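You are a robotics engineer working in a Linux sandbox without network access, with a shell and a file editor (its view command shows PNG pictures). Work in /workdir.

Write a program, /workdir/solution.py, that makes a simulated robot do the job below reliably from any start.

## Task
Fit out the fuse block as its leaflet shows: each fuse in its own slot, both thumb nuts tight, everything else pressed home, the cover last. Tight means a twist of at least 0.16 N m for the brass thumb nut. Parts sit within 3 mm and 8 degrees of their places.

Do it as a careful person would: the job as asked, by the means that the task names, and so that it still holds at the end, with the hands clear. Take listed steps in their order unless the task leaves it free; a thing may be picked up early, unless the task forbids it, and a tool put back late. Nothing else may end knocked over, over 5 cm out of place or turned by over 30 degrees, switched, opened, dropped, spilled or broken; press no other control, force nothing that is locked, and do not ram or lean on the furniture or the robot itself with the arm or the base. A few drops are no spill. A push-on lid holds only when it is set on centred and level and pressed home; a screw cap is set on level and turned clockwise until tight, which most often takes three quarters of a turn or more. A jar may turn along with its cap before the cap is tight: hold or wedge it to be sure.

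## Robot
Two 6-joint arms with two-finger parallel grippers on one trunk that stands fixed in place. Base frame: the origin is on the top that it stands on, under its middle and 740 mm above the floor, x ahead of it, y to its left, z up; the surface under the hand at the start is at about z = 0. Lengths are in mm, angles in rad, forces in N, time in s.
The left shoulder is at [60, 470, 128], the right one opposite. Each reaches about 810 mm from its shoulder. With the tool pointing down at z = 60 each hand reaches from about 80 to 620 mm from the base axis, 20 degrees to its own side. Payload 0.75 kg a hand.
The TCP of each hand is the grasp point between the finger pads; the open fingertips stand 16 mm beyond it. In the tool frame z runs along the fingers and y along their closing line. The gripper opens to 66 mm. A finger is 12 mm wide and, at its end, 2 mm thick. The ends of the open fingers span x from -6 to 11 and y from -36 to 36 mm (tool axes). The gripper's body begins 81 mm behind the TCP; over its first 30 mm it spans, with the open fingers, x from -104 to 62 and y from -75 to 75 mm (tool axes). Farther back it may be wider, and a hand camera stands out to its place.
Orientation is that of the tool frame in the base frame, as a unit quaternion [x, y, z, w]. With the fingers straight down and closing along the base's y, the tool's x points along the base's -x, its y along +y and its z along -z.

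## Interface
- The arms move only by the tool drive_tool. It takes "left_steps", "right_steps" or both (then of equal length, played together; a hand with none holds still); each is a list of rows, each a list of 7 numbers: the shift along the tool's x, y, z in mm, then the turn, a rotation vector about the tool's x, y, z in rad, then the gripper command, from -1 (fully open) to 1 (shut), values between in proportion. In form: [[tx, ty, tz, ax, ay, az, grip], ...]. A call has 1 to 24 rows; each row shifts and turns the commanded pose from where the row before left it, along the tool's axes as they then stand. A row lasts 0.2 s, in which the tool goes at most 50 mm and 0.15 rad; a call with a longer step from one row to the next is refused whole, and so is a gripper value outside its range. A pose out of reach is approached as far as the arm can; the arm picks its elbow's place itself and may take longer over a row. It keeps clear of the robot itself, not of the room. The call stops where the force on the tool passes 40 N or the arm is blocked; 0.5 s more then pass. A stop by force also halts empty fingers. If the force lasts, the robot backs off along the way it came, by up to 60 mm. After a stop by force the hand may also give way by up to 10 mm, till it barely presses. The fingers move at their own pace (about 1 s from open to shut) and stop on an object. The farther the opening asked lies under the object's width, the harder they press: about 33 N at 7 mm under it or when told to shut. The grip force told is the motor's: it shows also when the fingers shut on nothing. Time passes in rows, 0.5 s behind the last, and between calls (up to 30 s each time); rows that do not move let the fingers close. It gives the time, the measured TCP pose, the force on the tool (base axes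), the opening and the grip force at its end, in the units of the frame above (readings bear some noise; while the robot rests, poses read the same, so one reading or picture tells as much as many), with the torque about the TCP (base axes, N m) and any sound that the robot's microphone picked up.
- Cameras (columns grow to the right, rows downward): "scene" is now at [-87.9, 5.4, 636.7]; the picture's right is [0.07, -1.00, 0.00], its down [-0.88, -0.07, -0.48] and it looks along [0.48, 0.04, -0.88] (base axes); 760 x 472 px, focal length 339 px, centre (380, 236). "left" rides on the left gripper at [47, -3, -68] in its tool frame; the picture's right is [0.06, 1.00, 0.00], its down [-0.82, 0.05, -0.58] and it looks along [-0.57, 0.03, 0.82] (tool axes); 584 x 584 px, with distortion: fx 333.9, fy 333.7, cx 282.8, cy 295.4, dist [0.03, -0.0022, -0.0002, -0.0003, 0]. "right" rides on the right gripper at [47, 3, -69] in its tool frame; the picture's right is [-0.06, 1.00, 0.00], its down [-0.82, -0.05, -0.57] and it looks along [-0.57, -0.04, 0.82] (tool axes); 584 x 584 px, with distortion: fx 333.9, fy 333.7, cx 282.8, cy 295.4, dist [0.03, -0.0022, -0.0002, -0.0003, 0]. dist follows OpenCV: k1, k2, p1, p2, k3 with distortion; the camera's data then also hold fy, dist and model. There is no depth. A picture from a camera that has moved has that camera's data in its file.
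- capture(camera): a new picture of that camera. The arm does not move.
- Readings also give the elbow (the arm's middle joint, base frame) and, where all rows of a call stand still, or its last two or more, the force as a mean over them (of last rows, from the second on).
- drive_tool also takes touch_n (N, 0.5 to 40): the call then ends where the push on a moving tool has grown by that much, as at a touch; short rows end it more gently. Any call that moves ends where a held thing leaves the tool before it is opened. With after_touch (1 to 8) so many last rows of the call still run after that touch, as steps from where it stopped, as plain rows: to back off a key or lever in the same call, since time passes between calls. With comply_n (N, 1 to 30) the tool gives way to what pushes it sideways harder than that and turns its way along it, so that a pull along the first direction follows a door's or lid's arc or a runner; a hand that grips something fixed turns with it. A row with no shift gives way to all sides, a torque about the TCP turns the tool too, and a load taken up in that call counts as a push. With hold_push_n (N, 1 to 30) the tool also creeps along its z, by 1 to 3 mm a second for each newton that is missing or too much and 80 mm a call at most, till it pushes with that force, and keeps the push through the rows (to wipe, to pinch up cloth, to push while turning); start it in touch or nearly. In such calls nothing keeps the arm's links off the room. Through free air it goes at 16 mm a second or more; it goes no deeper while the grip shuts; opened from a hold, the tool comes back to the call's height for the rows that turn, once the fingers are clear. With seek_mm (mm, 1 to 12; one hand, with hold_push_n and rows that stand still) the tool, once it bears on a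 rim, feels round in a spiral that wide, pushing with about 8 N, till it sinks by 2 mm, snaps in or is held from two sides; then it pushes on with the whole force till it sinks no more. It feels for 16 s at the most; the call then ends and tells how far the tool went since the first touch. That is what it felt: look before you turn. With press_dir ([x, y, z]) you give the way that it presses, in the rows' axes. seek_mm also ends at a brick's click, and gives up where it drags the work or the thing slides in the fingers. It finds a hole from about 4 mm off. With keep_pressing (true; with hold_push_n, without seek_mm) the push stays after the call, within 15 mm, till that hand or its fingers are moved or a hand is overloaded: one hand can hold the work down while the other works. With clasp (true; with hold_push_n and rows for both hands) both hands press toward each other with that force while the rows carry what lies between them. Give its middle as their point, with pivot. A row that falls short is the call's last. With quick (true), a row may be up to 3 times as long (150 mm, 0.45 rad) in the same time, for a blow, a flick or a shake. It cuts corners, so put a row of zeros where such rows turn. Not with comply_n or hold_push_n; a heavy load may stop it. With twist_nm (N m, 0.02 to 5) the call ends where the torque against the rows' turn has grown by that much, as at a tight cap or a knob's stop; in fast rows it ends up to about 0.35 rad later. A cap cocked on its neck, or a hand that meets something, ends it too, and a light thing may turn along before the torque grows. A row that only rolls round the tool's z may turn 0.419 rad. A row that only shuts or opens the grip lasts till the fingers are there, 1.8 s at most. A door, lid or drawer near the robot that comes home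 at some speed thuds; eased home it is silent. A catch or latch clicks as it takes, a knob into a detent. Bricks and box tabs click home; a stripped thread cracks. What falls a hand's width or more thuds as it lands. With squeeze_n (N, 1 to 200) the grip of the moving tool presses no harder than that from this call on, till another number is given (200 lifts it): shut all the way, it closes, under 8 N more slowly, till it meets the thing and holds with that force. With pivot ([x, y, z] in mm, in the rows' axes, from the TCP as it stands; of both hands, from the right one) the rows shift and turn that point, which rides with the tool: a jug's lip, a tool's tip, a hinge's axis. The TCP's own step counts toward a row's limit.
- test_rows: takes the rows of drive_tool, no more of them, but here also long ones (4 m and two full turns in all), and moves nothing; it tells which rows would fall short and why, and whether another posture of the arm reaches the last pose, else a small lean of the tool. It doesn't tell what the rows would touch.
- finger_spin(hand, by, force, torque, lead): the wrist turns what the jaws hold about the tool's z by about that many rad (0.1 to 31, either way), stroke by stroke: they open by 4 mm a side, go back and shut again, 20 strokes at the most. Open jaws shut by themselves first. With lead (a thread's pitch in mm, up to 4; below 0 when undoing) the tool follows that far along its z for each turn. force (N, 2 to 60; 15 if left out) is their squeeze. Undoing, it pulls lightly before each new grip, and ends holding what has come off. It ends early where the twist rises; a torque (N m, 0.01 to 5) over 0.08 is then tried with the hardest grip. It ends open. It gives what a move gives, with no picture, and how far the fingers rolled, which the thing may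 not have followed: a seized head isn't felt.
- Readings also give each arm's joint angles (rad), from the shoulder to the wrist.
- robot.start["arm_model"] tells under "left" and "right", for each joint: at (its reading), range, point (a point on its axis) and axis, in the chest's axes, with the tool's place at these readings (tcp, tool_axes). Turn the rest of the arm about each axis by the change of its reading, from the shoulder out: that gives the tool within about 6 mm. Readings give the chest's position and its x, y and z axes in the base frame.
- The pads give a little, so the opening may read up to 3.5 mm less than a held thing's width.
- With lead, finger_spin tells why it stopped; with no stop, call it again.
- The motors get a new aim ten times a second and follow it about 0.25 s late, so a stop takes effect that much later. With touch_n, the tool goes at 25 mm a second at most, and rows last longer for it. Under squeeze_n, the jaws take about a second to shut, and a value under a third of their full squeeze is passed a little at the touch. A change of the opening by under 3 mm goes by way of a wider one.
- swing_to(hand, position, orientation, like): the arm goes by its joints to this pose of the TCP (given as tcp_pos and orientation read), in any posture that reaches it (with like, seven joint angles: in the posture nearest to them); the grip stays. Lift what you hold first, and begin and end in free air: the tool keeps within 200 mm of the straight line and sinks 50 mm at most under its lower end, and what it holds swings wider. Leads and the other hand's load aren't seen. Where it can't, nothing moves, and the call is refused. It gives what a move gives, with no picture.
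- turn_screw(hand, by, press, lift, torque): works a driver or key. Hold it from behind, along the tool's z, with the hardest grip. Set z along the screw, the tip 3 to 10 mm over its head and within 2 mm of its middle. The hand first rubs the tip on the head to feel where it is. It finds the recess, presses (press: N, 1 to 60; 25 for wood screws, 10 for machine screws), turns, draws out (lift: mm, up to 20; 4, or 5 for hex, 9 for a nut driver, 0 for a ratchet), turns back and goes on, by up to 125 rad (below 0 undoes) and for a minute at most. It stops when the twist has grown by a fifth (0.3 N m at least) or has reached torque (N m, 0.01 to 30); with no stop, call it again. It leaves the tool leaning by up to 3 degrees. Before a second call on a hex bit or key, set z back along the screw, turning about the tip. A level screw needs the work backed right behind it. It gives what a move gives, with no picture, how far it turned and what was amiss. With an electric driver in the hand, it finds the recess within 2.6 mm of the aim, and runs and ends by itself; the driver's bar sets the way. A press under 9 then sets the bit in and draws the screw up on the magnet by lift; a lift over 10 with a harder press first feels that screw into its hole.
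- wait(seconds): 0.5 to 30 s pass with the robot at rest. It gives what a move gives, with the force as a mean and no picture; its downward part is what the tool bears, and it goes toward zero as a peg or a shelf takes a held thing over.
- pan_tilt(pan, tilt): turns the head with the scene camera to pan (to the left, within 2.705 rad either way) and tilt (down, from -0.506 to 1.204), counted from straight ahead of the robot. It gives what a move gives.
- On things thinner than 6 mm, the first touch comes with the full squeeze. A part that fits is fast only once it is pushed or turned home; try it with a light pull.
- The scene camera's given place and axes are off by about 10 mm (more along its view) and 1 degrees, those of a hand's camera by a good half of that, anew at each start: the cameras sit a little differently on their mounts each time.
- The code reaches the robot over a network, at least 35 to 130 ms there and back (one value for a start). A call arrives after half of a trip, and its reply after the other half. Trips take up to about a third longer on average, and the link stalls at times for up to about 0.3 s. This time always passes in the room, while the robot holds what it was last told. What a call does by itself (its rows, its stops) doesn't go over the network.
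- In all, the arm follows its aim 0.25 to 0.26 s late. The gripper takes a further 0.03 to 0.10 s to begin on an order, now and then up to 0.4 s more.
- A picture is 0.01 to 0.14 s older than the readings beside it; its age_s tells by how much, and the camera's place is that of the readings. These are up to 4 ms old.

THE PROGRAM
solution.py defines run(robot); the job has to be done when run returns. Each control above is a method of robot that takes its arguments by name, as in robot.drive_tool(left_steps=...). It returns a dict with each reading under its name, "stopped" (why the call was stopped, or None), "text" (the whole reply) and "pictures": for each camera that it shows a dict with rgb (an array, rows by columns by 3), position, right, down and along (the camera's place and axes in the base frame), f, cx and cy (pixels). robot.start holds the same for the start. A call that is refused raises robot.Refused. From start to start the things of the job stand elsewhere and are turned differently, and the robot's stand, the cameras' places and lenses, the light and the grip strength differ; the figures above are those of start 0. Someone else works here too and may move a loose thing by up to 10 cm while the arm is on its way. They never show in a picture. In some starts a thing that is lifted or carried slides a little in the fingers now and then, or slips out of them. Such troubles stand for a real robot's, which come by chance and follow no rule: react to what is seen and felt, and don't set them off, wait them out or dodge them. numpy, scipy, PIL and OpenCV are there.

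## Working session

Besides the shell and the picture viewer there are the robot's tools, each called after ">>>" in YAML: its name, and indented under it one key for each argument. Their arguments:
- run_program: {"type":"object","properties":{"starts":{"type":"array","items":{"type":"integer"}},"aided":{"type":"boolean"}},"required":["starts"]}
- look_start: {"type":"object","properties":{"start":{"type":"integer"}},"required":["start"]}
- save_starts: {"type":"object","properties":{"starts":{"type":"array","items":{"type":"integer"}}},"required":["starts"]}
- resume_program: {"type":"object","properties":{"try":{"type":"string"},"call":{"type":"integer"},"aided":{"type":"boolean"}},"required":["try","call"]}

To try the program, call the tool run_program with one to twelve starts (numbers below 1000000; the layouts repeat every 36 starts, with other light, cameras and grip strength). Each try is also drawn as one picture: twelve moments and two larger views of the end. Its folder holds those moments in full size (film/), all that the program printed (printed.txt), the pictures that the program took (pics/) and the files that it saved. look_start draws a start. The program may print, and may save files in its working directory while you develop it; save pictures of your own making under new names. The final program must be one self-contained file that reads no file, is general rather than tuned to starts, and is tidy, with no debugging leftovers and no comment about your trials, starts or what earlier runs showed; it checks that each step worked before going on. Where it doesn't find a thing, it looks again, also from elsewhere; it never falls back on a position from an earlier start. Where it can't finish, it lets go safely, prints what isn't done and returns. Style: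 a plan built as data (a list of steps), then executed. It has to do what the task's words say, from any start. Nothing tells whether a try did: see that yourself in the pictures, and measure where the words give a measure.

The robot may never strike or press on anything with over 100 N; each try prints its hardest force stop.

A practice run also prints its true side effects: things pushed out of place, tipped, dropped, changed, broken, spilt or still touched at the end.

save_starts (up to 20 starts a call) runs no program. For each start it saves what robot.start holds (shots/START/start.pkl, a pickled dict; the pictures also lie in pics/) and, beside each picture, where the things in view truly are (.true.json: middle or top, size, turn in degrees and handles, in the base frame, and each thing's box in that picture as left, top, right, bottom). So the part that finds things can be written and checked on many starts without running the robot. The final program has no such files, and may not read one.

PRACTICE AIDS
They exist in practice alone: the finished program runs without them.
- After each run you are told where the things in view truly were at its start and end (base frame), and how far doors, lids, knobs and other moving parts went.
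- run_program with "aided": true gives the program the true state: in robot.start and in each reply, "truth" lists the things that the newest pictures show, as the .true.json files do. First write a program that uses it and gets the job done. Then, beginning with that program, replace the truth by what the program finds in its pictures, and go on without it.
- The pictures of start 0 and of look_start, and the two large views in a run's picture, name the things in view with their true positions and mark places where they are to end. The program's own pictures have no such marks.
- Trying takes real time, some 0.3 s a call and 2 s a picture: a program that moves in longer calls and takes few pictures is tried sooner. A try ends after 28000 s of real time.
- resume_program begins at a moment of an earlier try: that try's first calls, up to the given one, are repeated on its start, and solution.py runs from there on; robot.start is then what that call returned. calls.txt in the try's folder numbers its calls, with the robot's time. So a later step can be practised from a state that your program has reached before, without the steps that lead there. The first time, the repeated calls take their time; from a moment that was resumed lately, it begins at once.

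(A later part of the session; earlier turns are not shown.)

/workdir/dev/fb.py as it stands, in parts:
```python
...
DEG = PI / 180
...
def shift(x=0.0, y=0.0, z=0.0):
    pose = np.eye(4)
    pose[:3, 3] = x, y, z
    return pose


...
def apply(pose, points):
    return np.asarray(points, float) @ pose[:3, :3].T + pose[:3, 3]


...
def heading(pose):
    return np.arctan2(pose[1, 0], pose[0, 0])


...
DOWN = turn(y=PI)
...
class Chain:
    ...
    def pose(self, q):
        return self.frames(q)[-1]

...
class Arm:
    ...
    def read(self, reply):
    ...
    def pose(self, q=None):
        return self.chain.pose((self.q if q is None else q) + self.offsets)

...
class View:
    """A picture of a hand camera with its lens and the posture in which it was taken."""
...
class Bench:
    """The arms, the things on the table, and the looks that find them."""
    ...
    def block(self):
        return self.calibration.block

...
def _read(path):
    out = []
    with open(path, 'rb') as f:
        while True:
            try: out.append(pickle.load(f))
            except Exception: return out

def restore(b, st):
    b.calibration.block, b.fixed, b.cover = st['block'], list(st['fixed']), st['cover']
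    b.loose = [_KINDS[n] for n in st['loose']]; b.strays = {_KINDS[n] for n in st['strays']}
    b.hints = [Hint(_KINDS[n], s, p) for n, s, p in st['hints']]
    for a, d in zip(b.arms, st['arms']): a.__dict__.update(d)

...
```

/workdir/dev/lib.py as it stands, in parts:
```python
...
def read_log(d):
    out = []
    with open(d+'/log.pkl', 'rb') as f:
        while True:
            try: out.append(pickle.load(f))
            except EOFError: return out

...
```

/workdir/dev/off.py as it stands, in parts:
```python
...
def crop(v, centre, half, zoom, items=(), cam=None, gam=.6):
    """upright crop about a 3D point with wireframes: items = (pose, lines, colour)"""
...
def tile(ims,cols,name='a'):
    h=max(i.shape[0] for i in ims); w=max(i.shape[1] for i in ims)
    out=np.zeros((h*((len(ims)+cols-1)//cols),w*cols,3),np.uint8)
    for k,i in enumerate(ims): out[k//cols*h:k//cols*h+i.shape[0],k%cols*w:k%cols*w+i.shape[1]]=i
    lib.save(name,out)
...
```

```bash
cd /workdir; cut -c1-230 runs/025_start0/out.txt; cat /tmp/e3.out | cut -c1-400 | grep -n "FAIL\|x" | cut -c1-330
```

```text
  12   23.7 calibrated left 5 5 True
  23   48.1 calibrated right 5 5 True
  23   48.1 block [237.27   5.72  40.  ] 0.053
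  44   82.5 leaflet [488.  94.   0.]
  44   82.5 rest [264. 304.   0.]
  44   82.5 covers [(array([ 232., -590.]), np.float64(0.14)), (array([-55., 194.]), np.float64(0.1)), (array([ 384., -119.]), np.float64(0.5)), (array([ 171., -586.]), np.float64(0.12)), (array([586., 587.]), np.float64(0.19)), (
  44   82.5 ===== fit the main fuse strip at (0, -73) cpu 27 real 118 MB 396
  44   82.5 look at main fuse strip [ 220. -386.    0.] 0.8301416
  49  113.0 level main fuse strip [ 219.48 -386.29   -1.42] 0.604
  49  113.0 plan main fuse strip 7 2.237
  49  113.0 pick right [ 222.1  -380.53   19.25] z [-0.11 -0.24 -0.97] x [-0.4  -0.88  0.26] 32 1.262 [ 0.63 -0.11  2.51 -0.14  0.96 -0.45]
  52  116.7 hover right [-0.15 -0.12  0.  ] -0.072 0.645
  55  121.7 down [ 0.32 -0.5   0.11]
  57  123.8 shut [-0.7   0.1  -0.99] 16.9 32.9
  60  130.4 in hand [ 0.01 -0.   -0.  ] 0.662 slid [-0.14  0.57] 0.614 0.742
  60  130.4 block here [0.56 0.36 0.9 ] [0.36 0.05 0.2 ]
  60  130.4 insert right [ 0.26  0.   -0.97] 0.975 [ 1.27  0.28  1.63 -0.26  1.13 -1.8 ]
  65  137.1   at [-0.66 -1.52 31.56] [-0.54  0.24  0.13] [-0.2, 2.4, -0.3] 16.9 
  66  139.3   at [ 0.95  0.68 18.14] [ 0.07 -0.18 -0.04] [-0.2, -0.4, 0.8] 16.9 
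  66  139.3   at [ 0.95  0.68 18.14] [ 0.07 -0.18 -0.04] [-0.2, -0.4, 0.8] 16.9 
  66  139.3   at [ 0.95  0.68 18.14] [ 0.07 -0.18 -0.04] [-0.2, -0.4, 0.8] 16.9 
  67  141.5   at [0.68 0.06 1.18] [-0.15  0.05  0.03] [-1.6, -1.2, 8.9] 16.9 
  67  141.5   at [0.68 0.06 1.18] [-0.15  0.05  0.03] [-1.6, -1.2, 8.9] 16.9 
  67  141.5   at [0.68 0.06 1.18] [-0.15  0.05  0.03] [-1.6, -1.2, 8.9] 16.9 
  70  145.2 ===== fit the thumb nut at (28, -73) cpu 29 real 177 MB 396
  70  145.2 look at thumb nut [ 56. -54.   0.] 0.8499349
  77  167.9 level thumb nut [ 55.52 -56.39  -0.6 ] 0.674
  77  167.9 plan thumb nut 13 2.872
  77  167.9 pick right [ 61.26 -59.05  19.75] z [-0.23  0.11 -0.97] x [-0.88  0.41  0.26] 37 1.895 [1.44 0.33 1.89 0.34 0.85 1.64]
  82  181.8 hover right [ 0.65 -0.22  0.  ] 0.0 0.583
  85  186.7 down [-0.99  1.06  1.  ]
  87  188.5 shut [-1.2  -0.31 -0.41] 22.7 32.9
  91  197.1 in hand [ 0.16 -0.    0.  ] 0.485 slid [-0.24  4.72] 11.229 0.684
  91  197.1 block not sighted
  91  197.1 insert right [ 0.26  0.   -0.97] 0.977 [ 1.21  0.3   1.6  -0.25  1.14 -1.86]
  93  201.2   at [-0.36  0.39 22.23] [ 0.    0.09 -0.2 ] [1.5, 2.5, -0.8] 22.7 
  94  203.0   at [ 0.55 -0.27 14.92] [0.   0.09 0.04] [0.5, -0.3, 0.3] 22.7 
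  94  203.0   at [ 0.55 -0.27 14.92] [0.   0.09 0.04] [0.5, -0.3, 0.3] 22.7 
  94  203.0   at [ 0.55 -0.27 14.92] [0.   0.09 0.04] [0.5, -0.3, 0.3] 22.7 
  95  205.0   at [-0.14  0.83  6.45] [0.03 0.1  0.18] [-3.4, -3.8, 13.2] 22.7 
  95  205.0   at [-0.14  0.83  6.45] [0.03 0.1  0.18] [-3.4, -3.8, 13.2] 22.7 
  96  206.0   at [-0.45  1.    6.26] [0.23 0.53 0.16] [-0.7, -2.5, 4.7] 22.7 
  96  206.0   at [-0.45  1.    6.26] [0.23 0.53 0.16] [-0.7, -2.5, 4.7] 22.7 
  97  207.0   at [-0.44  1.01  5.96] [0.26 0.55 0.15] [-0.9, -2.0, 8.8] 22.7 
 101  217.4 in hand [-0.26  0.   -0.  ] 0.665 slid [-0.91 -0.97] -9.021 0.77
 101  217.4 block not sighted
 101  217.4 insert right [-0.03  0.06 -1.  ] 0.454 [1.06 0.34 1.5  0.07 1.24 2.06]
 103  220.5   at [ 0.46  0.05 22.61] [-0.11 -0.12 -0.24] [0.6, 1.0, -0.6] 22.7 
 104  222.3   at [-0.63  0.63 13.03] [ 0.14 -0.1  -0.24] [-0.5, 0.6, -0.1] 22.7 
 104  222.3   at [-0.63  0.63 13.03] [ 0.14 -0.1  -0.24] [-0.5, 0.6, -0.1] 22.7 
 104  222.3   at [-0.63  0.63 13.03] [ 0.14 -0.1  -0.24] [-0.5, 0.6, -0.1] 22.7 
 105  224.3   at [-0.38  1.43  6.5 ] [ 0.04 -0.2  -0.19] [-1.9, -8.0, 12.8] 22.7 
 105  224.3   at [-0.38  1.43  6.5 ] [ 0.04 -0.2  -0.19] [-1.9, -8.0, 12.8] 22.7 
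 106  225.3   at [-0.21  1.56  6.22] [ 0.11 -0.19  0.02] [-3.4, -1.9, 5.2] 22.7 
 106  225.3   at [-0.21  1.56  6.22] [ 0.11 -0.19  0.02] [-3.4, -1.9, 5.2] 22.7 
 107  226.3   at [-0.09  1.58  6.02] [ 0.21 -0.24  0.04] [-1.0, -0.3, 8.0] 22.7 
 110  229.8 in hand [-0.23  0.    0.  ] 0.635 slid [-0.86 -0.98] -9.712 0.768
 110  229.8 block not sighted
 110  229.8 insert right [-0.03  0.06 -1.  ] 0.454 [1.06 0.34 1.5  0.07 1.24 2.06]
 113  234.7   at [ 0.11 -0.67 23.9 ] [-0.16 -0.03 -0.  ] [1.3, 0.7, 0.2] 22.7 
 114  236.7   at [ 0.6   0.68 13.91] [ 0.07  0.09 -0.13] [-0.5, 0.5, 0.9] 22.7 
 114  236.7   at [ 0.6   0.68 13.91] [ 0.07  0.09 -0.13] [-0.5, 0.5, 0.9] 22.7 
 114  236.7   at [ 0.6   0.68 13.91] [ 0.07  0.09 -0.13] [-0.5, 0.5, 0.9] 22.7 
 115  238.7   at [-0.24  1.17 -1.46] [ 0.17 -0.09 -0.12] [0.8, -0.3, 1.3] 22.7 
 115  238.7   at [-0.24  1.17 -1.46] [ 0.17 -0.09 -0.12] [0.8, -0.3, 1.3] 22.7 
 115  238.7   at [-0.24  1.17 -1.46] [ 0.17 -0.09 -0.12] [0.8, -0.3, 1.3] 22.7 
 118  242.3 ===== tighten the thumb nut at (28, -73) cpu 31 real 267 MB 396
 122  253.0 block here [0.18 0.03 0.16] [ 0.27 -0.05  0.07]
 128  262.3 stroke False 89.198 [0.06 0.13 1.46] 22.1 0.05 0.012 None 
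 134  269.9 stroke False 89.462 [ 0.24  0.33 -0.69] 22.3 0.031 0.012 None 
 138  276.2 stroke False 89.329 [ 0.02  0.61 -1.51] 22.3 0.038 0.011 None 
 142  282.8 stroke False 89.169 [ 0.04  0.73 -2.49] 22.3 0.069 0.011 None 
 147  289.8 stroke False 88.893 [ 0.15  0.42 -0.3 ] 22.3 0.021 0.015 None 
 151  295.5 stroke False 89.117 [0.27 0.13 0.59] 22.2 0.06 0.011 None 
 157  303.2 stroke False 89.352 [0.04 0.53 0.4 ] 22.4 0.069 0.011 None 
 161  309.0 stroke False 89.075 [0.16 0.43 0.31] 22.6 0.048 0.014 None 
 165  315.4 stroke False 89.309 [-0.13  0.63  0.4 ] 22.5 0.07 0.011 None 
 169  321.3 stroke False 89.379 [ 0.75 -0.08  0.51] 22.3 0.031 0.012 None 
 173  327.1 stroke False 89.085 [-0.13  0.54  0.31] 22.3 0.049 0.012 None 
 177  333.5 stroke False 89.293 [0.25 0.14 0.01] 22.6 0.049 0.011 None 
 181  338.9 stroke False 89.25 [-0.86  1.24 -0.33] 22.8 0.068 0.01 None 
 188  348.9 stroke False 89.075 [ 1.55 -0.36  2.01] 22.3 0.021 0.011 None 
 193  356.4 stroke False 88.685 [-0.44  1.02 -1.2 ] 22.5 0.029 0.016 None 
 198  364.2 stroke False 89.261 [0.34 0.23 0.5 ] 22.5 0.031 0.004 None 
 203  372.0 stroke False 89.587 [-0.26  0.91 -0.91] 22.3 0.089 0.006 None 
 208  379.7 stroke False 89.234 [0.52 0.21 0.49] 22.4 0.052 0.009 None 
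 213  387.6 stroke False 89.359 [-0.24  0.71 -1.1 ] 22.7 0.061 0.01 None 
 219  395.6 stroke False 89.475 [-0.63  1.03 -1.48] 22.5 0.089 0.01 None 
 225  404.6 stroke False 89.314 [-0.25  0.73 -0.33] 22.5 0.072 0.012 None 
 232  413.7 stroke False 89.405 [ 0.97 -0.66  0.51] 22.6 0.081 0.007 None 
 238  421.4 stroke False 89.255 [0.25 0.15 0.21] 22.7 0.039 0.013 None 
 245  431.4 stroke False 89.479 [-0.44  0.63 -2.29] 22.5 0.068 0.004 None 
 252  441.0 stroke False 79.47 [0.18 0.35 0.51] 22.4 -0.148 0.0 stopped in row 6 (right hand): the torque grew by the amount 
 259  455.0 stroke True 28.462 [5.3  1.48 4.73] 20.7 0.081 0.014 None 
 266  463.1 stroke False 16.664 [2.01 1.24 0.85] 22.1 -0.119 0.0 stopped in row 3 (right hand): the torque grew by the amount 
 273  473.3 stroke True 14.505 [ 0.16 -0.06 -1.01] 21.6 -0.059 0.0 stopped in row 12 (right hand): the torque grew by the amoun 
 275  475.9 ===== fit the thumb nut at (-28, -73) cpu 32 real 526 MB 396
 275  475.9 look at thumb nut [ 198. -244.    0.] 0.7479626
 280  486.9 level thumb nut [ 195.01 -243.44   -0.53] 0.612
 280  486.9 free [ 195.82 -244.26   -0.4 ] [-0.1   0.01  0.99] 0.663
 280  486.9 plan thumb nut 9 0.763
 280  486.9 pick right [ 196.32 -240.52   21.  ] z [ 0.  0. -1.] x [-0.41 -0.91 -0.  ] 37 0.35 [ 1.02 -0.02  2.36  0.01  0.78 -0.16]
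 283  492.2 hover right [-0.08 -0.64  0.  ] 0.0 0.65
 288  499.7 down [1.12 1.65 1.46]
 291  503.0 shut [ 1.46 -0.11  1.55] 22.0 32.9
 294  509.5 in hand [ 0.14 -0.   -0.  ] 0.448 slid [-5.04  8.12] 12.077 0.575
 294  509.5 block here [ 0.24 -0.33 -0.01] [ 0.06 -0.03  0.06]
 294  509.5 insert right [-0. -0. -1.] 0.412 [ 1.21  0.26  1.59  0.01  1.24 -1.96]
 299  518.0   at [ 0.41 -0.89 24.53] [-0.02 -0.29 -0.28] [-1.1, -0.3, 0.5] 22.0 
 300  520.0   at [-1.08 -0.07 14.54] [-0.15  0.04 -0.04] [-0.1, -1.2, 0.1] 22.0 
 300  520.0   at [-1.08 -0.07 14.54] [-0.15  0.04 -0.04] [-0.1, -1.2, 0.1] 22.0 
 300  520.0   at [-1.08 -0.07 14.54] [-0.15  0.04 -0.04] [-0.1, -1.2, 0.1] 22.0 
 301  522.0   at [ 1.55 -4.61  2.91] [-0.47 -0.43 -0.41] [2.7, -0.3, 6.7] 22.0 
 301  522.0   at [ 1.55 -4.61  2.91] [-0.47 -0.43 -0.41] [2.7, -0.3, 6.7] 22.0 
 302  523.0   at [-0.24 -7.39  1.57] [-1.22  0.11 -0.09] [-2.0, -1.6, 5.6] 21.9 
 302  523.0   at [-0.24 -7.39  1.57] [-1.22  0.11 -0.09] [-2.0, -1.6, 5.6] 21.9 
 305  526.7 ===== tighten the thumb nut at (-28, -73) cpu 34 real 592 MB 396
 308  532.9 block here [ 0.38 -0.25  0.14] [-0.03 -0.2   0.05]
 319  551.7 STOP stopped in row 4 (right hand): the held thing left the tool; the commanded pose is now the measured one
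 319  551.7 END cpu 35 real 625
2:4 [294.  41.] mai:r0/0.5>0/0.4 thu:r0/0.2>0/0.5 thu:r0/0.1>0/0.4 stu:r0/0.2>0/1.4 stu:r0/0.1>0/1.3 whi:l0/0.1Bl45/5.3>45/5.7 blu:FAIL gre:l0/0.1Bl45/5.3>45/5.6 ora:l0/0.4Bl45/5.3>45/5.6 red:l0/0.5Bl45/5.6>45/5.6 rel:l15/1.2>15/0.7 rel:l0/0.3>0/0.4 fla:l15/3.3>0/0.5 cov:r0/0.2>0/0.3 13
3:5 [316. -51.] mai:r0/0.1>0/0.4 thu:r0/0.2>0/0.4 stu:r0/0.4>0/1.3 stu:r30/3.4>30/3.6 whi:l0/0.1Bl45/5.3>45/5.6 blu:l0/0.1Bl45/5.3>45/5.6 gre?:x ora:l0/0.5Bl45/5.3>45/5.6 yel:l15/1.3Bl45/5.6>45/5.6 red:l0/0.2Bl45/5.6>45/5.6 rel:l15/0.8>15/0.7 rel:l0/0.2>0/0.6 fla:l0/0.3Tr0/0.2>0/0.4 cov:r0/0.2>0/0.1 18
4:6 [271.  77.] mai:r15/4.4>0/0.5 thu:l0/0.2>0/0.5 thu:r0/0.2>0/0.5 stu:r0/0.1>0/1.4 stu:r0/0.1>0/1.4 whi:r0/0.2Tl0/0.2Bl45/5.3>45/5.7 blu:FAIL gre:FAIL ora:l0/0.4Bl45/5.3>45/5.7 yel:l30/3.7Bl45/5.6>45/5.7 red:l0/0.2Bl45/5.6>45/5.8 rel:l0/0.2>0/0.1 rel:l21/5.0>15/1.0 fla:l0/5.3>0/0.4 cov:r15/0.7>15/0.8 17
5:7 [238. -79.] mai:FAIL thu:r0/0.4>0/0.4 thu:r0/0.8>0/0.4 stu:r0/0.5>0/1.3 stu:r0/0.2>0/1.3 whi:FAIL blu:l0/2.0Bl45/5.4>45/5.8 gre:l0/0.7Bl45/5.4>45/5.8 ora?:x yel?:r0/0.6Bl45/5.7>45/5.8 red:FAIL rel:l0/0.1>0/0.2 rel:r0/1.4>0/0.4 fla:r0/0.1>0/0.4 cov:r0/0.1>0/0.1 8
6:8 [180. -80.] mai:r15/1.1>15/1.0 thu:r30/4.4>30/2.7 thu:r15/2.3>15/1.0 stu:r0/0.1>0/1.3 stu:r15/1.1>15/1.9 whi:FAIL blu:r0/0.2Bl45/5.6>45/6.0 gre:FAIL ora:l0/0.2Bl45/5.6>45/6.3 red:l30/3.6Bl45/5.9>45/6.3 rel:l0/5.2>0/0.2 fla:l0/0.2Tr0/0.2>0/0.4 cov:r0/0.2>0/0.1 11
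7:9 [297. -37.] mai:r0/0.2>0/0.4 thu:r15/0.8>15/1.0 thu:r0/0.2>0/0.4 stu:r0/0.1>0/1.3 whi:l0/0.8Bl45/5.3>45/5.7 gre:FAIL ora:l0/0.4Bl45/5.3>45/5.7 yel:FAIL red:l0/0.5Bl45/5.6>45/5.6 rel:l0/0.2>0/0.2 rel:r0/1.5>0/0.5 fla:r0/0.2>0/0.4 cov:r0/0.5>0/0.1 9
11:13 [300. -66.] mai:r21/4.7>15/1.0 thu:r15/1.2>15/1.0 thu:r0/0.1>0/0.4 stu:r0/0.3>0/1.3 whi?:x blu:l0/1.4Bl45/5.6>45/5.6 gre:l0/0.1Bl45/5.6>45/5.7 ora:l15/1.7Bl45/5.6>45/5.7 yel:l0/1.6Bl45/5.6>45/5.7 red:l0/0.2Bl45/5.6>45/5.6 rel:l0/0.3>0/0.2 rel:l0/0.2>0/0.6 fla:r15/3.4>0/0.4 cov:r0/0.1>0/0.1 19
15:17 [249. -82.] mai:r0/0.4>0/0.4 thu:r0/0.4>0/0.4 thu:r0/1.7>0/0.4 stu:r0/0.1>0/1.3 stu:r0/0.5>0/1.3 whi:l0/1.4Bl45/5.4>45/5.7 blu?:x gre:l0/0.4Bl45/5.4>45/5.8 ora:l0/0.2Bl45/5.4>45/5.8 yel:r0/0.6Bl45/5.7>45/5.8 red:r0/0.2Bl45/5.7>45/5.8 rel:l0/0.5>0/0.2 rel:r0/0.1>0/0.4 fla:l0/0.1Tr0/0.1>0/0.4 cov:r0/0.2>0/0.1 18
17:19 [307.  -1.] thu:r0/0.5>0/0.4 thu:r0/0.4>0/0.4 stu:r0/0.1>0/1.3 stu:r0/0.1>0/1.3 whi:l0/0.1Bl45/5.3>45/5.6 blu:FAIL ora:l0/0.7Bl45/5.3>45/5.6 yel:l0/0.5Bl45/5.6>45/5.6 red:l0/0.1Bl45/5.6>45/5.6 rel:l0/0.1>0/0.1 rel:l0/0.4>0/0.5 fla:r15/3.3>0/0.5 cov:r0/0.1>0/0.2 13
20:22 [315.  84.] mai:l0/0.2>0/0.5 stu:r0/0.2>0/1.4 stu:r0/0.4>0/1.4 whi:l0/0.1Bl45/5.3>45/5.6 gre:l0/0.2Bl45/5.3>45/5.6 ora:l0/0.4Bl45/5.3>45/5.6 yel:l0/1.4Bl45/5.6>45/5.6 red:l0/0.1Bl45/5.6>45/5.7 rel:FAIL rel:l0/0.1>0/0.4 fla:l15/3.7>0/0.4 cov:r15/0.7>15/0.8 16
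21:23 [297.  63.] mai:r0/0.3>0/0.5 thu:l0/0.1>0/0.5 thu:r0/0.2>0/0.5 stu:r0/0.2>0/1.4 stu:r0/0.1>0/1.4 whi:l0/0.2Bl45/5.3>45/5.6 blu:FAIL gre:l0/0.2Bl45/5.3>45/5.6 ora:l0/0.4Bl45/5.3>45/5.6 yel:l0/0.5Bl45/5.6>45/5.6 red:l0/0.1Bl45/5.6>45/5.7 rel:l0/0.1>0/0.1 rel:l0/0.4>0/0.4 cov:r15/0.8>15/0.8 16
22:24 [234. -84.] mai:r0/0.7>0/0.4 thu:r15/1.9>15/1.0 stu:r0/0.2>0/1.3 stu:r15/1.0>15/1.9 whi:r0/0.5Bl45/5.4>45/5.7 blu:l0/1.3Bl45/5.4>45/5.8 gre:l0/5.2Bl45/5.4>45/5.8 ora:l0/0.4Bl45/5.4>45/5.8 yel:r0/0.4Bl45/5.7>45/5.8 red?:x rel:l0/0.2>0/0.2 rel:r0/0.3>0/0.4 fla:l0/0.4Tr0/0.1>0/0.4 cov:r0/0.2>0/0.1 17
24:26 [308. -25.] mai:r0/0.5>0/0.4 thu:r0/0.2>0/0.4 thu:r0/0.2>0/0.4 stu:r0/0.1>0/1.3 whi:l30/2.9Bl45/5.3>45/5.6 blu:FAIL gre:l0/0.2Bl45/5.3>45/5.6 ora:l0/0.9Bl45/5.3>45/5.6 yel:l15/1.1Bl45/5.6>45/5.6 red:l0/0.2Bl45/5.6>45/5.6 rel:l15/1.0>15/0.7 rel:l15/1.1>15/1.0 fla:l15/1.9Tr0/0.1>0/0.5 cov:r0/0.1>0/0.2 18
25:27 [312.   0.] mai:r0/0.2>0/0.4 thu:r0/0.2>0/0.4 thu:r0/0.2>0/0.4 stu:r0/0.2>0/1.3 stu:r0/0.5>0/1.3 whi:l0/0.5Bl45/5.3>45/5.6 blu:l0/0.1Bl45/5.3>45/5.6 gre?:x ora:l0/0.5Bl45/5.3>45/5.6 yel:l0/1.3Bl45/5.6>45/5.6 rel:l0/0.3>0/0.1 rel:l0/1.2>0/0.5 fla:l0/0.5>0/0.5 cov:r0/0.2>0/0.2 14
27:29 [291. -38.] mai:r0/0.4>0/0.4 thu:r15/1.2>15/1.0 thu:r0/0.6>0/0.4 stu:r0/0.2>0/1.3 stu:r0/0.5>0/1.3 whi:r0/0.2Bl45/5.3>45/5.7 blu:l0/0.9Bl45/5.3>45/5.7 gre:l0/0.5Bl45/5.3>45/5.7 ora:FAIL yel:l15/1.8Bl45/5.6>45/5.7 red:FAIL rel:l0/0.2>0/0.2 rel:l0/0.1>0/0.5 fla:r15/2.0Tr0/0.1>0/0.4 cov:r0/0.1>0/0.1 16
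28:30 [300. -74.] mai:r15/1.6>15/1.0 thu:r0/0.4>0/0.4 thu:r0/0.5>0/0.4 stu:r0/0.4>0/1.3 stu:FAIL whi?:x blu:l15/3.0Br45/5.6>45/7.4 gre:r0/0.5Bl45/5.3>45/5.7 ora:l0/0.1Bl45/5.3>45/5.7 red:FAIL rel:l15/1.1>15/0.7 rel:l15/0.8>15/1.1 fla:l0/0.2Tr0/0.1>0/0.4 cov:r0/0.1>0/0.1 13
29:31 [289. -19.] mai:r0/0.5>0/0.4 thu:r15/1.9>15/1.0 thu:r0/0.2>0/0.4 stu:r0/0.2>0/1.3 stu:r0/0.4>0/1.3 whi?:x blu:l0/0.4Bl45/5.3>45/5.7 gre:l0/1.4Bl45/5.3>45/5.7 ora:r45/12.5>45/6.6 yel:FAIL red:l0/0.1Bl45/5.6>45/5.6 rel:l0/0.1>0/0.1 rel:l0/0.3>0/0.5 fla:l0/1.3>0/0.6 cov:r0/0.1>0/0.1 11
32:34 [246.   0.] mai:r0/0.2>0/0.4 thu:r0/0.2>0/0.4 thu:r0/1.1>0/0.4 stu:r15/0.7>15/1.9 stu:r0/0.7>0/1.3 whi:l0/0.4Bl45/5.3>45/5.8 blu:l0/0.6Bl45/5.3>45/5.8 gre:FAIL ora:l0/1.3Bl45/5.3>45/5.7 yel?:x red:l15/2.2Bl45/5.6>45/5.7 rel:l15/1.8>15/0.7 rel:l0/0.1>0/0.4 fla:r0/0.5>0/0.4 cov:r15/1.0>15/0.7 12
```

```bash
cd /workdir/dev; cat > rep.py <<'E'
"""offline access to a run: states, arms, views"""
import sys, glob, importlib, pickle, lib, fb
from fb import *
from off import crop, show, tile, plane
class R_: pass
class Run:
    def __init__(s,name):
        s.d=name if name.startswith('/') else sorted(glob.glob(f'/workdir/runs/*{name}'))[-1]
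        s.log={n:(nm,kw,r) for n,nm,kw,r in lib.read_log(s.d)}; s.states=fb._read(s.d+'/states.pkl')
        r=R_(); r.start=s.log[min(s.log)][2]; r.Refused=Exception
        s.bench=Bench(r,[]); s.at(0)
    def at(s,n):
        st=[x for x in s.states if x['n']<=n] or s.states[:1]
        fb.restore(s.bench,st[-1])
        k=max([m for m in s.log if m<=n and 'left_tcp_pos' in s.log[m][2]],default=min(s.log))
        for a in s.bench.arms: a.read(s.log[k][2])
        return s.bench
    def view(s,n):
        b=s.at(n); (c,p),=s.log[n][2]['pictures'].items(); p=dict(p); p['rgb']=cv2.imread(f'{s.d}/raw/{n:04d}_{c}.png')[...,::-1].copy()
        a=b.arms[c=='right']; return View(p,a,a.q)
    def pics(s,a=1,b=10**9): return [n for n in s.log if s.log[n][0]=='capture' and a<=n<=b]
    def truth(s,n,name=''): return [t for t in s.log[n][2].get('truth',[]) if name in t['name']]
def full(v,z=1,gam=.7): return cv2.resize(np.uint8((v.rgb[::-1,::-1]/255.)**gam*255),None,fx=z,fy=z,interpolation=cv2.INTER_AREA)
E
python3 - <<'E'
from rep import *
r=Run('025_start0'); seat=r.bench.block@shift(28.1,-73,27.5)
for n in range(246,275):
    b=r.at(n); a=b.arms[1]; nm,kw,rr=r.log[n]
    print(n,len(kw['right_steps']),{k:v for k,v in kw.items() if k!='right_steps'},(a.pose()-seat)[:3,3],round(heading(a.pose()@DOWN)/DEG,1),a.opening,rr['right_finger_force'],rr['right_contact_force'],rr['right_torque'],(rr['stopped'] or '')[:20])
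ims=[]
for n in (60,91,101,294):
    v=r.view(n); ims.append(crop(v,apply(v.hand,[3,0,10]),130,1.5)); print(n,[(t['centre'],t['tilt']) for t in r.truth(n,'nut')+r.truth(n,'strip')],apply(v.hand,[3.2,0,14.5]))
tile(ims,4)
E
```

```text
246 1 {} [-0.34 -0.6  -2.07] 135.5 29.5 0.0 [-0.2, 0.1, -0.7] [0.03, 0.0, 0.01] 
247 4 {} [-0.76 -1.16 -2.08] -136.0 29.5 0.0 [0.7, 0.3, 0.4] [-0.02, -0.01, -0.01] 
248 3 {} [0.73 1.39 0.18] -134.9 29.5 0.0 [-0.4, 0.1, -0.8] [-0.01, -0.02, -0.03] 
249 2 {} [-0.77  0.38  0.48] -135.0 29.5 0.1 [0.8, 2.3, -0.8] [0.0, -0.04, 0.0] 
250 2 {} [-0.24 -0.81  0.7 ] -134.8 29.5 0.1 [-0.4, -1.4, -1.1] [0.08, 0.03, -0.02] 
251 1 {'squeeze_n': 20} [-0.04 -0.51  0.7 ] -134.8 22.5 19.1 [-0.7, -0.4, -0.1] [-0.04, 0.06, -0.01] 
252 6 {'twist_nm': 0.1} [-0.04 -0.08  0.51] 145.8 22.4 18.8 [-0.4, 0.1, -0.1] [0.11, -0.08, -0.15] stopped in row 6 (ri
253 1 {} [0.05 0.01 0.51] 146.2 29.7 0.1 [0.3, 0.8, 0.7] [0.01, 0.01, -0.02] 
254 4 {} [0.12 0.91 0.47] -135.3 29.7 0.0 [1.1, 0.0, -0.4] [-0.03, 0.02, 0.01] 
255 3 {} [0.02 0.68 4.74] -134.2 29.7 0.1 [-0.2, -0.3, -0.9] [0.0, -0.01, -0.03] 
256 3 {} [0.92 1.33 4.93] -134.2 29.7 0.0 [-0.6, -1.2, -0.3] [0.04, 0.0, 0.03] 
257 3 {} [1.4  1.71 4.92] -134.6 29.7 0.0 [0.3, 0.0, -0.1] [0.0, 0.01, 0.03] 
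258 1 {'squeeze_n': 200} [1.82 1.21 4.84] -134.8 21.6 33.2 [-0.6, -1.5, 1.1] [0.07, 0.05, 0.08] 
259 20 {'twist_nm': 0.21} [5.09 1.05 4.73] -163.5 20.7 32.7 [3.0, 3.1, 0.0] [0.1, -0.06, 0.08] 
260 1 {} [1.82 0.79 4.66] -163.4 29.6 0.0 [1.0, -0.1, 0.5] [0.02, -0.05, 0.03] 
261 2 {} [0.83 0.39 4.76] -136.1 29.6 0.1 [-0.2, -0.1, 0.2] [0.04, 0.01, -0.01] 
262 3 {} [-0.27 -1.2   2.4 ] -134.9 29.6 0.0 [-0.1, -1.6, 1.6] [0.02, -0.05, -0.04] 
263 3 {} [-0.96  0.68  3.07] -134.6 29.6 0.0 [-0.4, -2.2, -0.1] [-0.01, 0.03, -0.02] 
264 3 {} [-0.06 -0.81  0.9 ] -134.9 29.6 0.0 [-1.6, -1.8, 0.3] [0.05, -0.04, 0.02] 
265 1 {'squeeze_n': 20} [-0.17 -0.72  0.6 ] -135.0 22.4 19.6 [-2.0, -2.2, -0.2] [0.0, -0.08, 0.06] 
266 6 {'twist_nm': 0.1} [1.79 0.81 0.85] -151.8 22.1 17.6 [0.5, -0.1, -0.4] [0.05, -0.02, -0.12] stopped in row 3 (ri
267 1 {} [1.59 0.52 0.76] -151.4 30.0 0.3 [-0.1, 1.1, -0.9] [0.02, 0.02, -0.04] 
268 1 {} [1.4  0.3  0.77] -135.3 30.0 0.0 [0.3, 0.9, -0.3] [-0.03, 0.03, -0.01] 
269 3 {} [-0.66 -1.13 -2.19] -134.6 30.0 0.0 [1.0, 2.6, 0.4] [-0.01, 0.06, -0.04] 
270 3 {} [0.24 0.49 3.49] -134.5 30.0 0.0 [-0.3, 0.2, -1.0] [0.03, -0.03, -0.03] 
271 3 {} [-0.56 -0.2  -0.72] -134.6 30.0 0.0 [0.6, -0.7, 0.4] [-0.01, 0.0, -0.02] 
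272 1 {'squeeze_n': 200} [-0.06 -0.66 -0.8 ] -134.7 22.6 33.2 [-0.2, -0.3, 3.1] [-0.04, -0.14, -0.03] 
273 20 {'twist_nm': 0.21} [-0.05 -0.49 -1.01] -149.0 21.6 33.0 [-0.9, -0.6, -0.7] [-0.02, -0.07, -0.06] stopped in row 12 (r
274 1 {} [-0.35 -0.9  -0.99] -148.7 29.8 0.0 [0.5, -0.5, -1.0] [0.0, -0.03, -0.05] 
60 [([63.0, -55.0, 7.0], 0), ([201.0, -244.0, 7.0], 0), ([247.0, -63.0, 95.0], 1)] [241.53 -62.38  94.81]
91 [([272.0, -67.0, 92.0], 1), ([201.0, -244.0, 7.0], 0), ([245.0, -67.0, 50.0], 0)] [265.96 -66.74  92.46]
101 [([274.0, -63.0, 102.0], 13), ([201.0, -244.0, 7.0], 0), ([245.0, -67.0, 50.0], 0)] [266.23 -61.44 101.61]
294 [([273.0, -68.0, 51.0], 0), ([220.0, -65.0, 106.0], 2), ([244.0, -69.0, 50.0], 0)] [211.41 -64.43 107.13]
```

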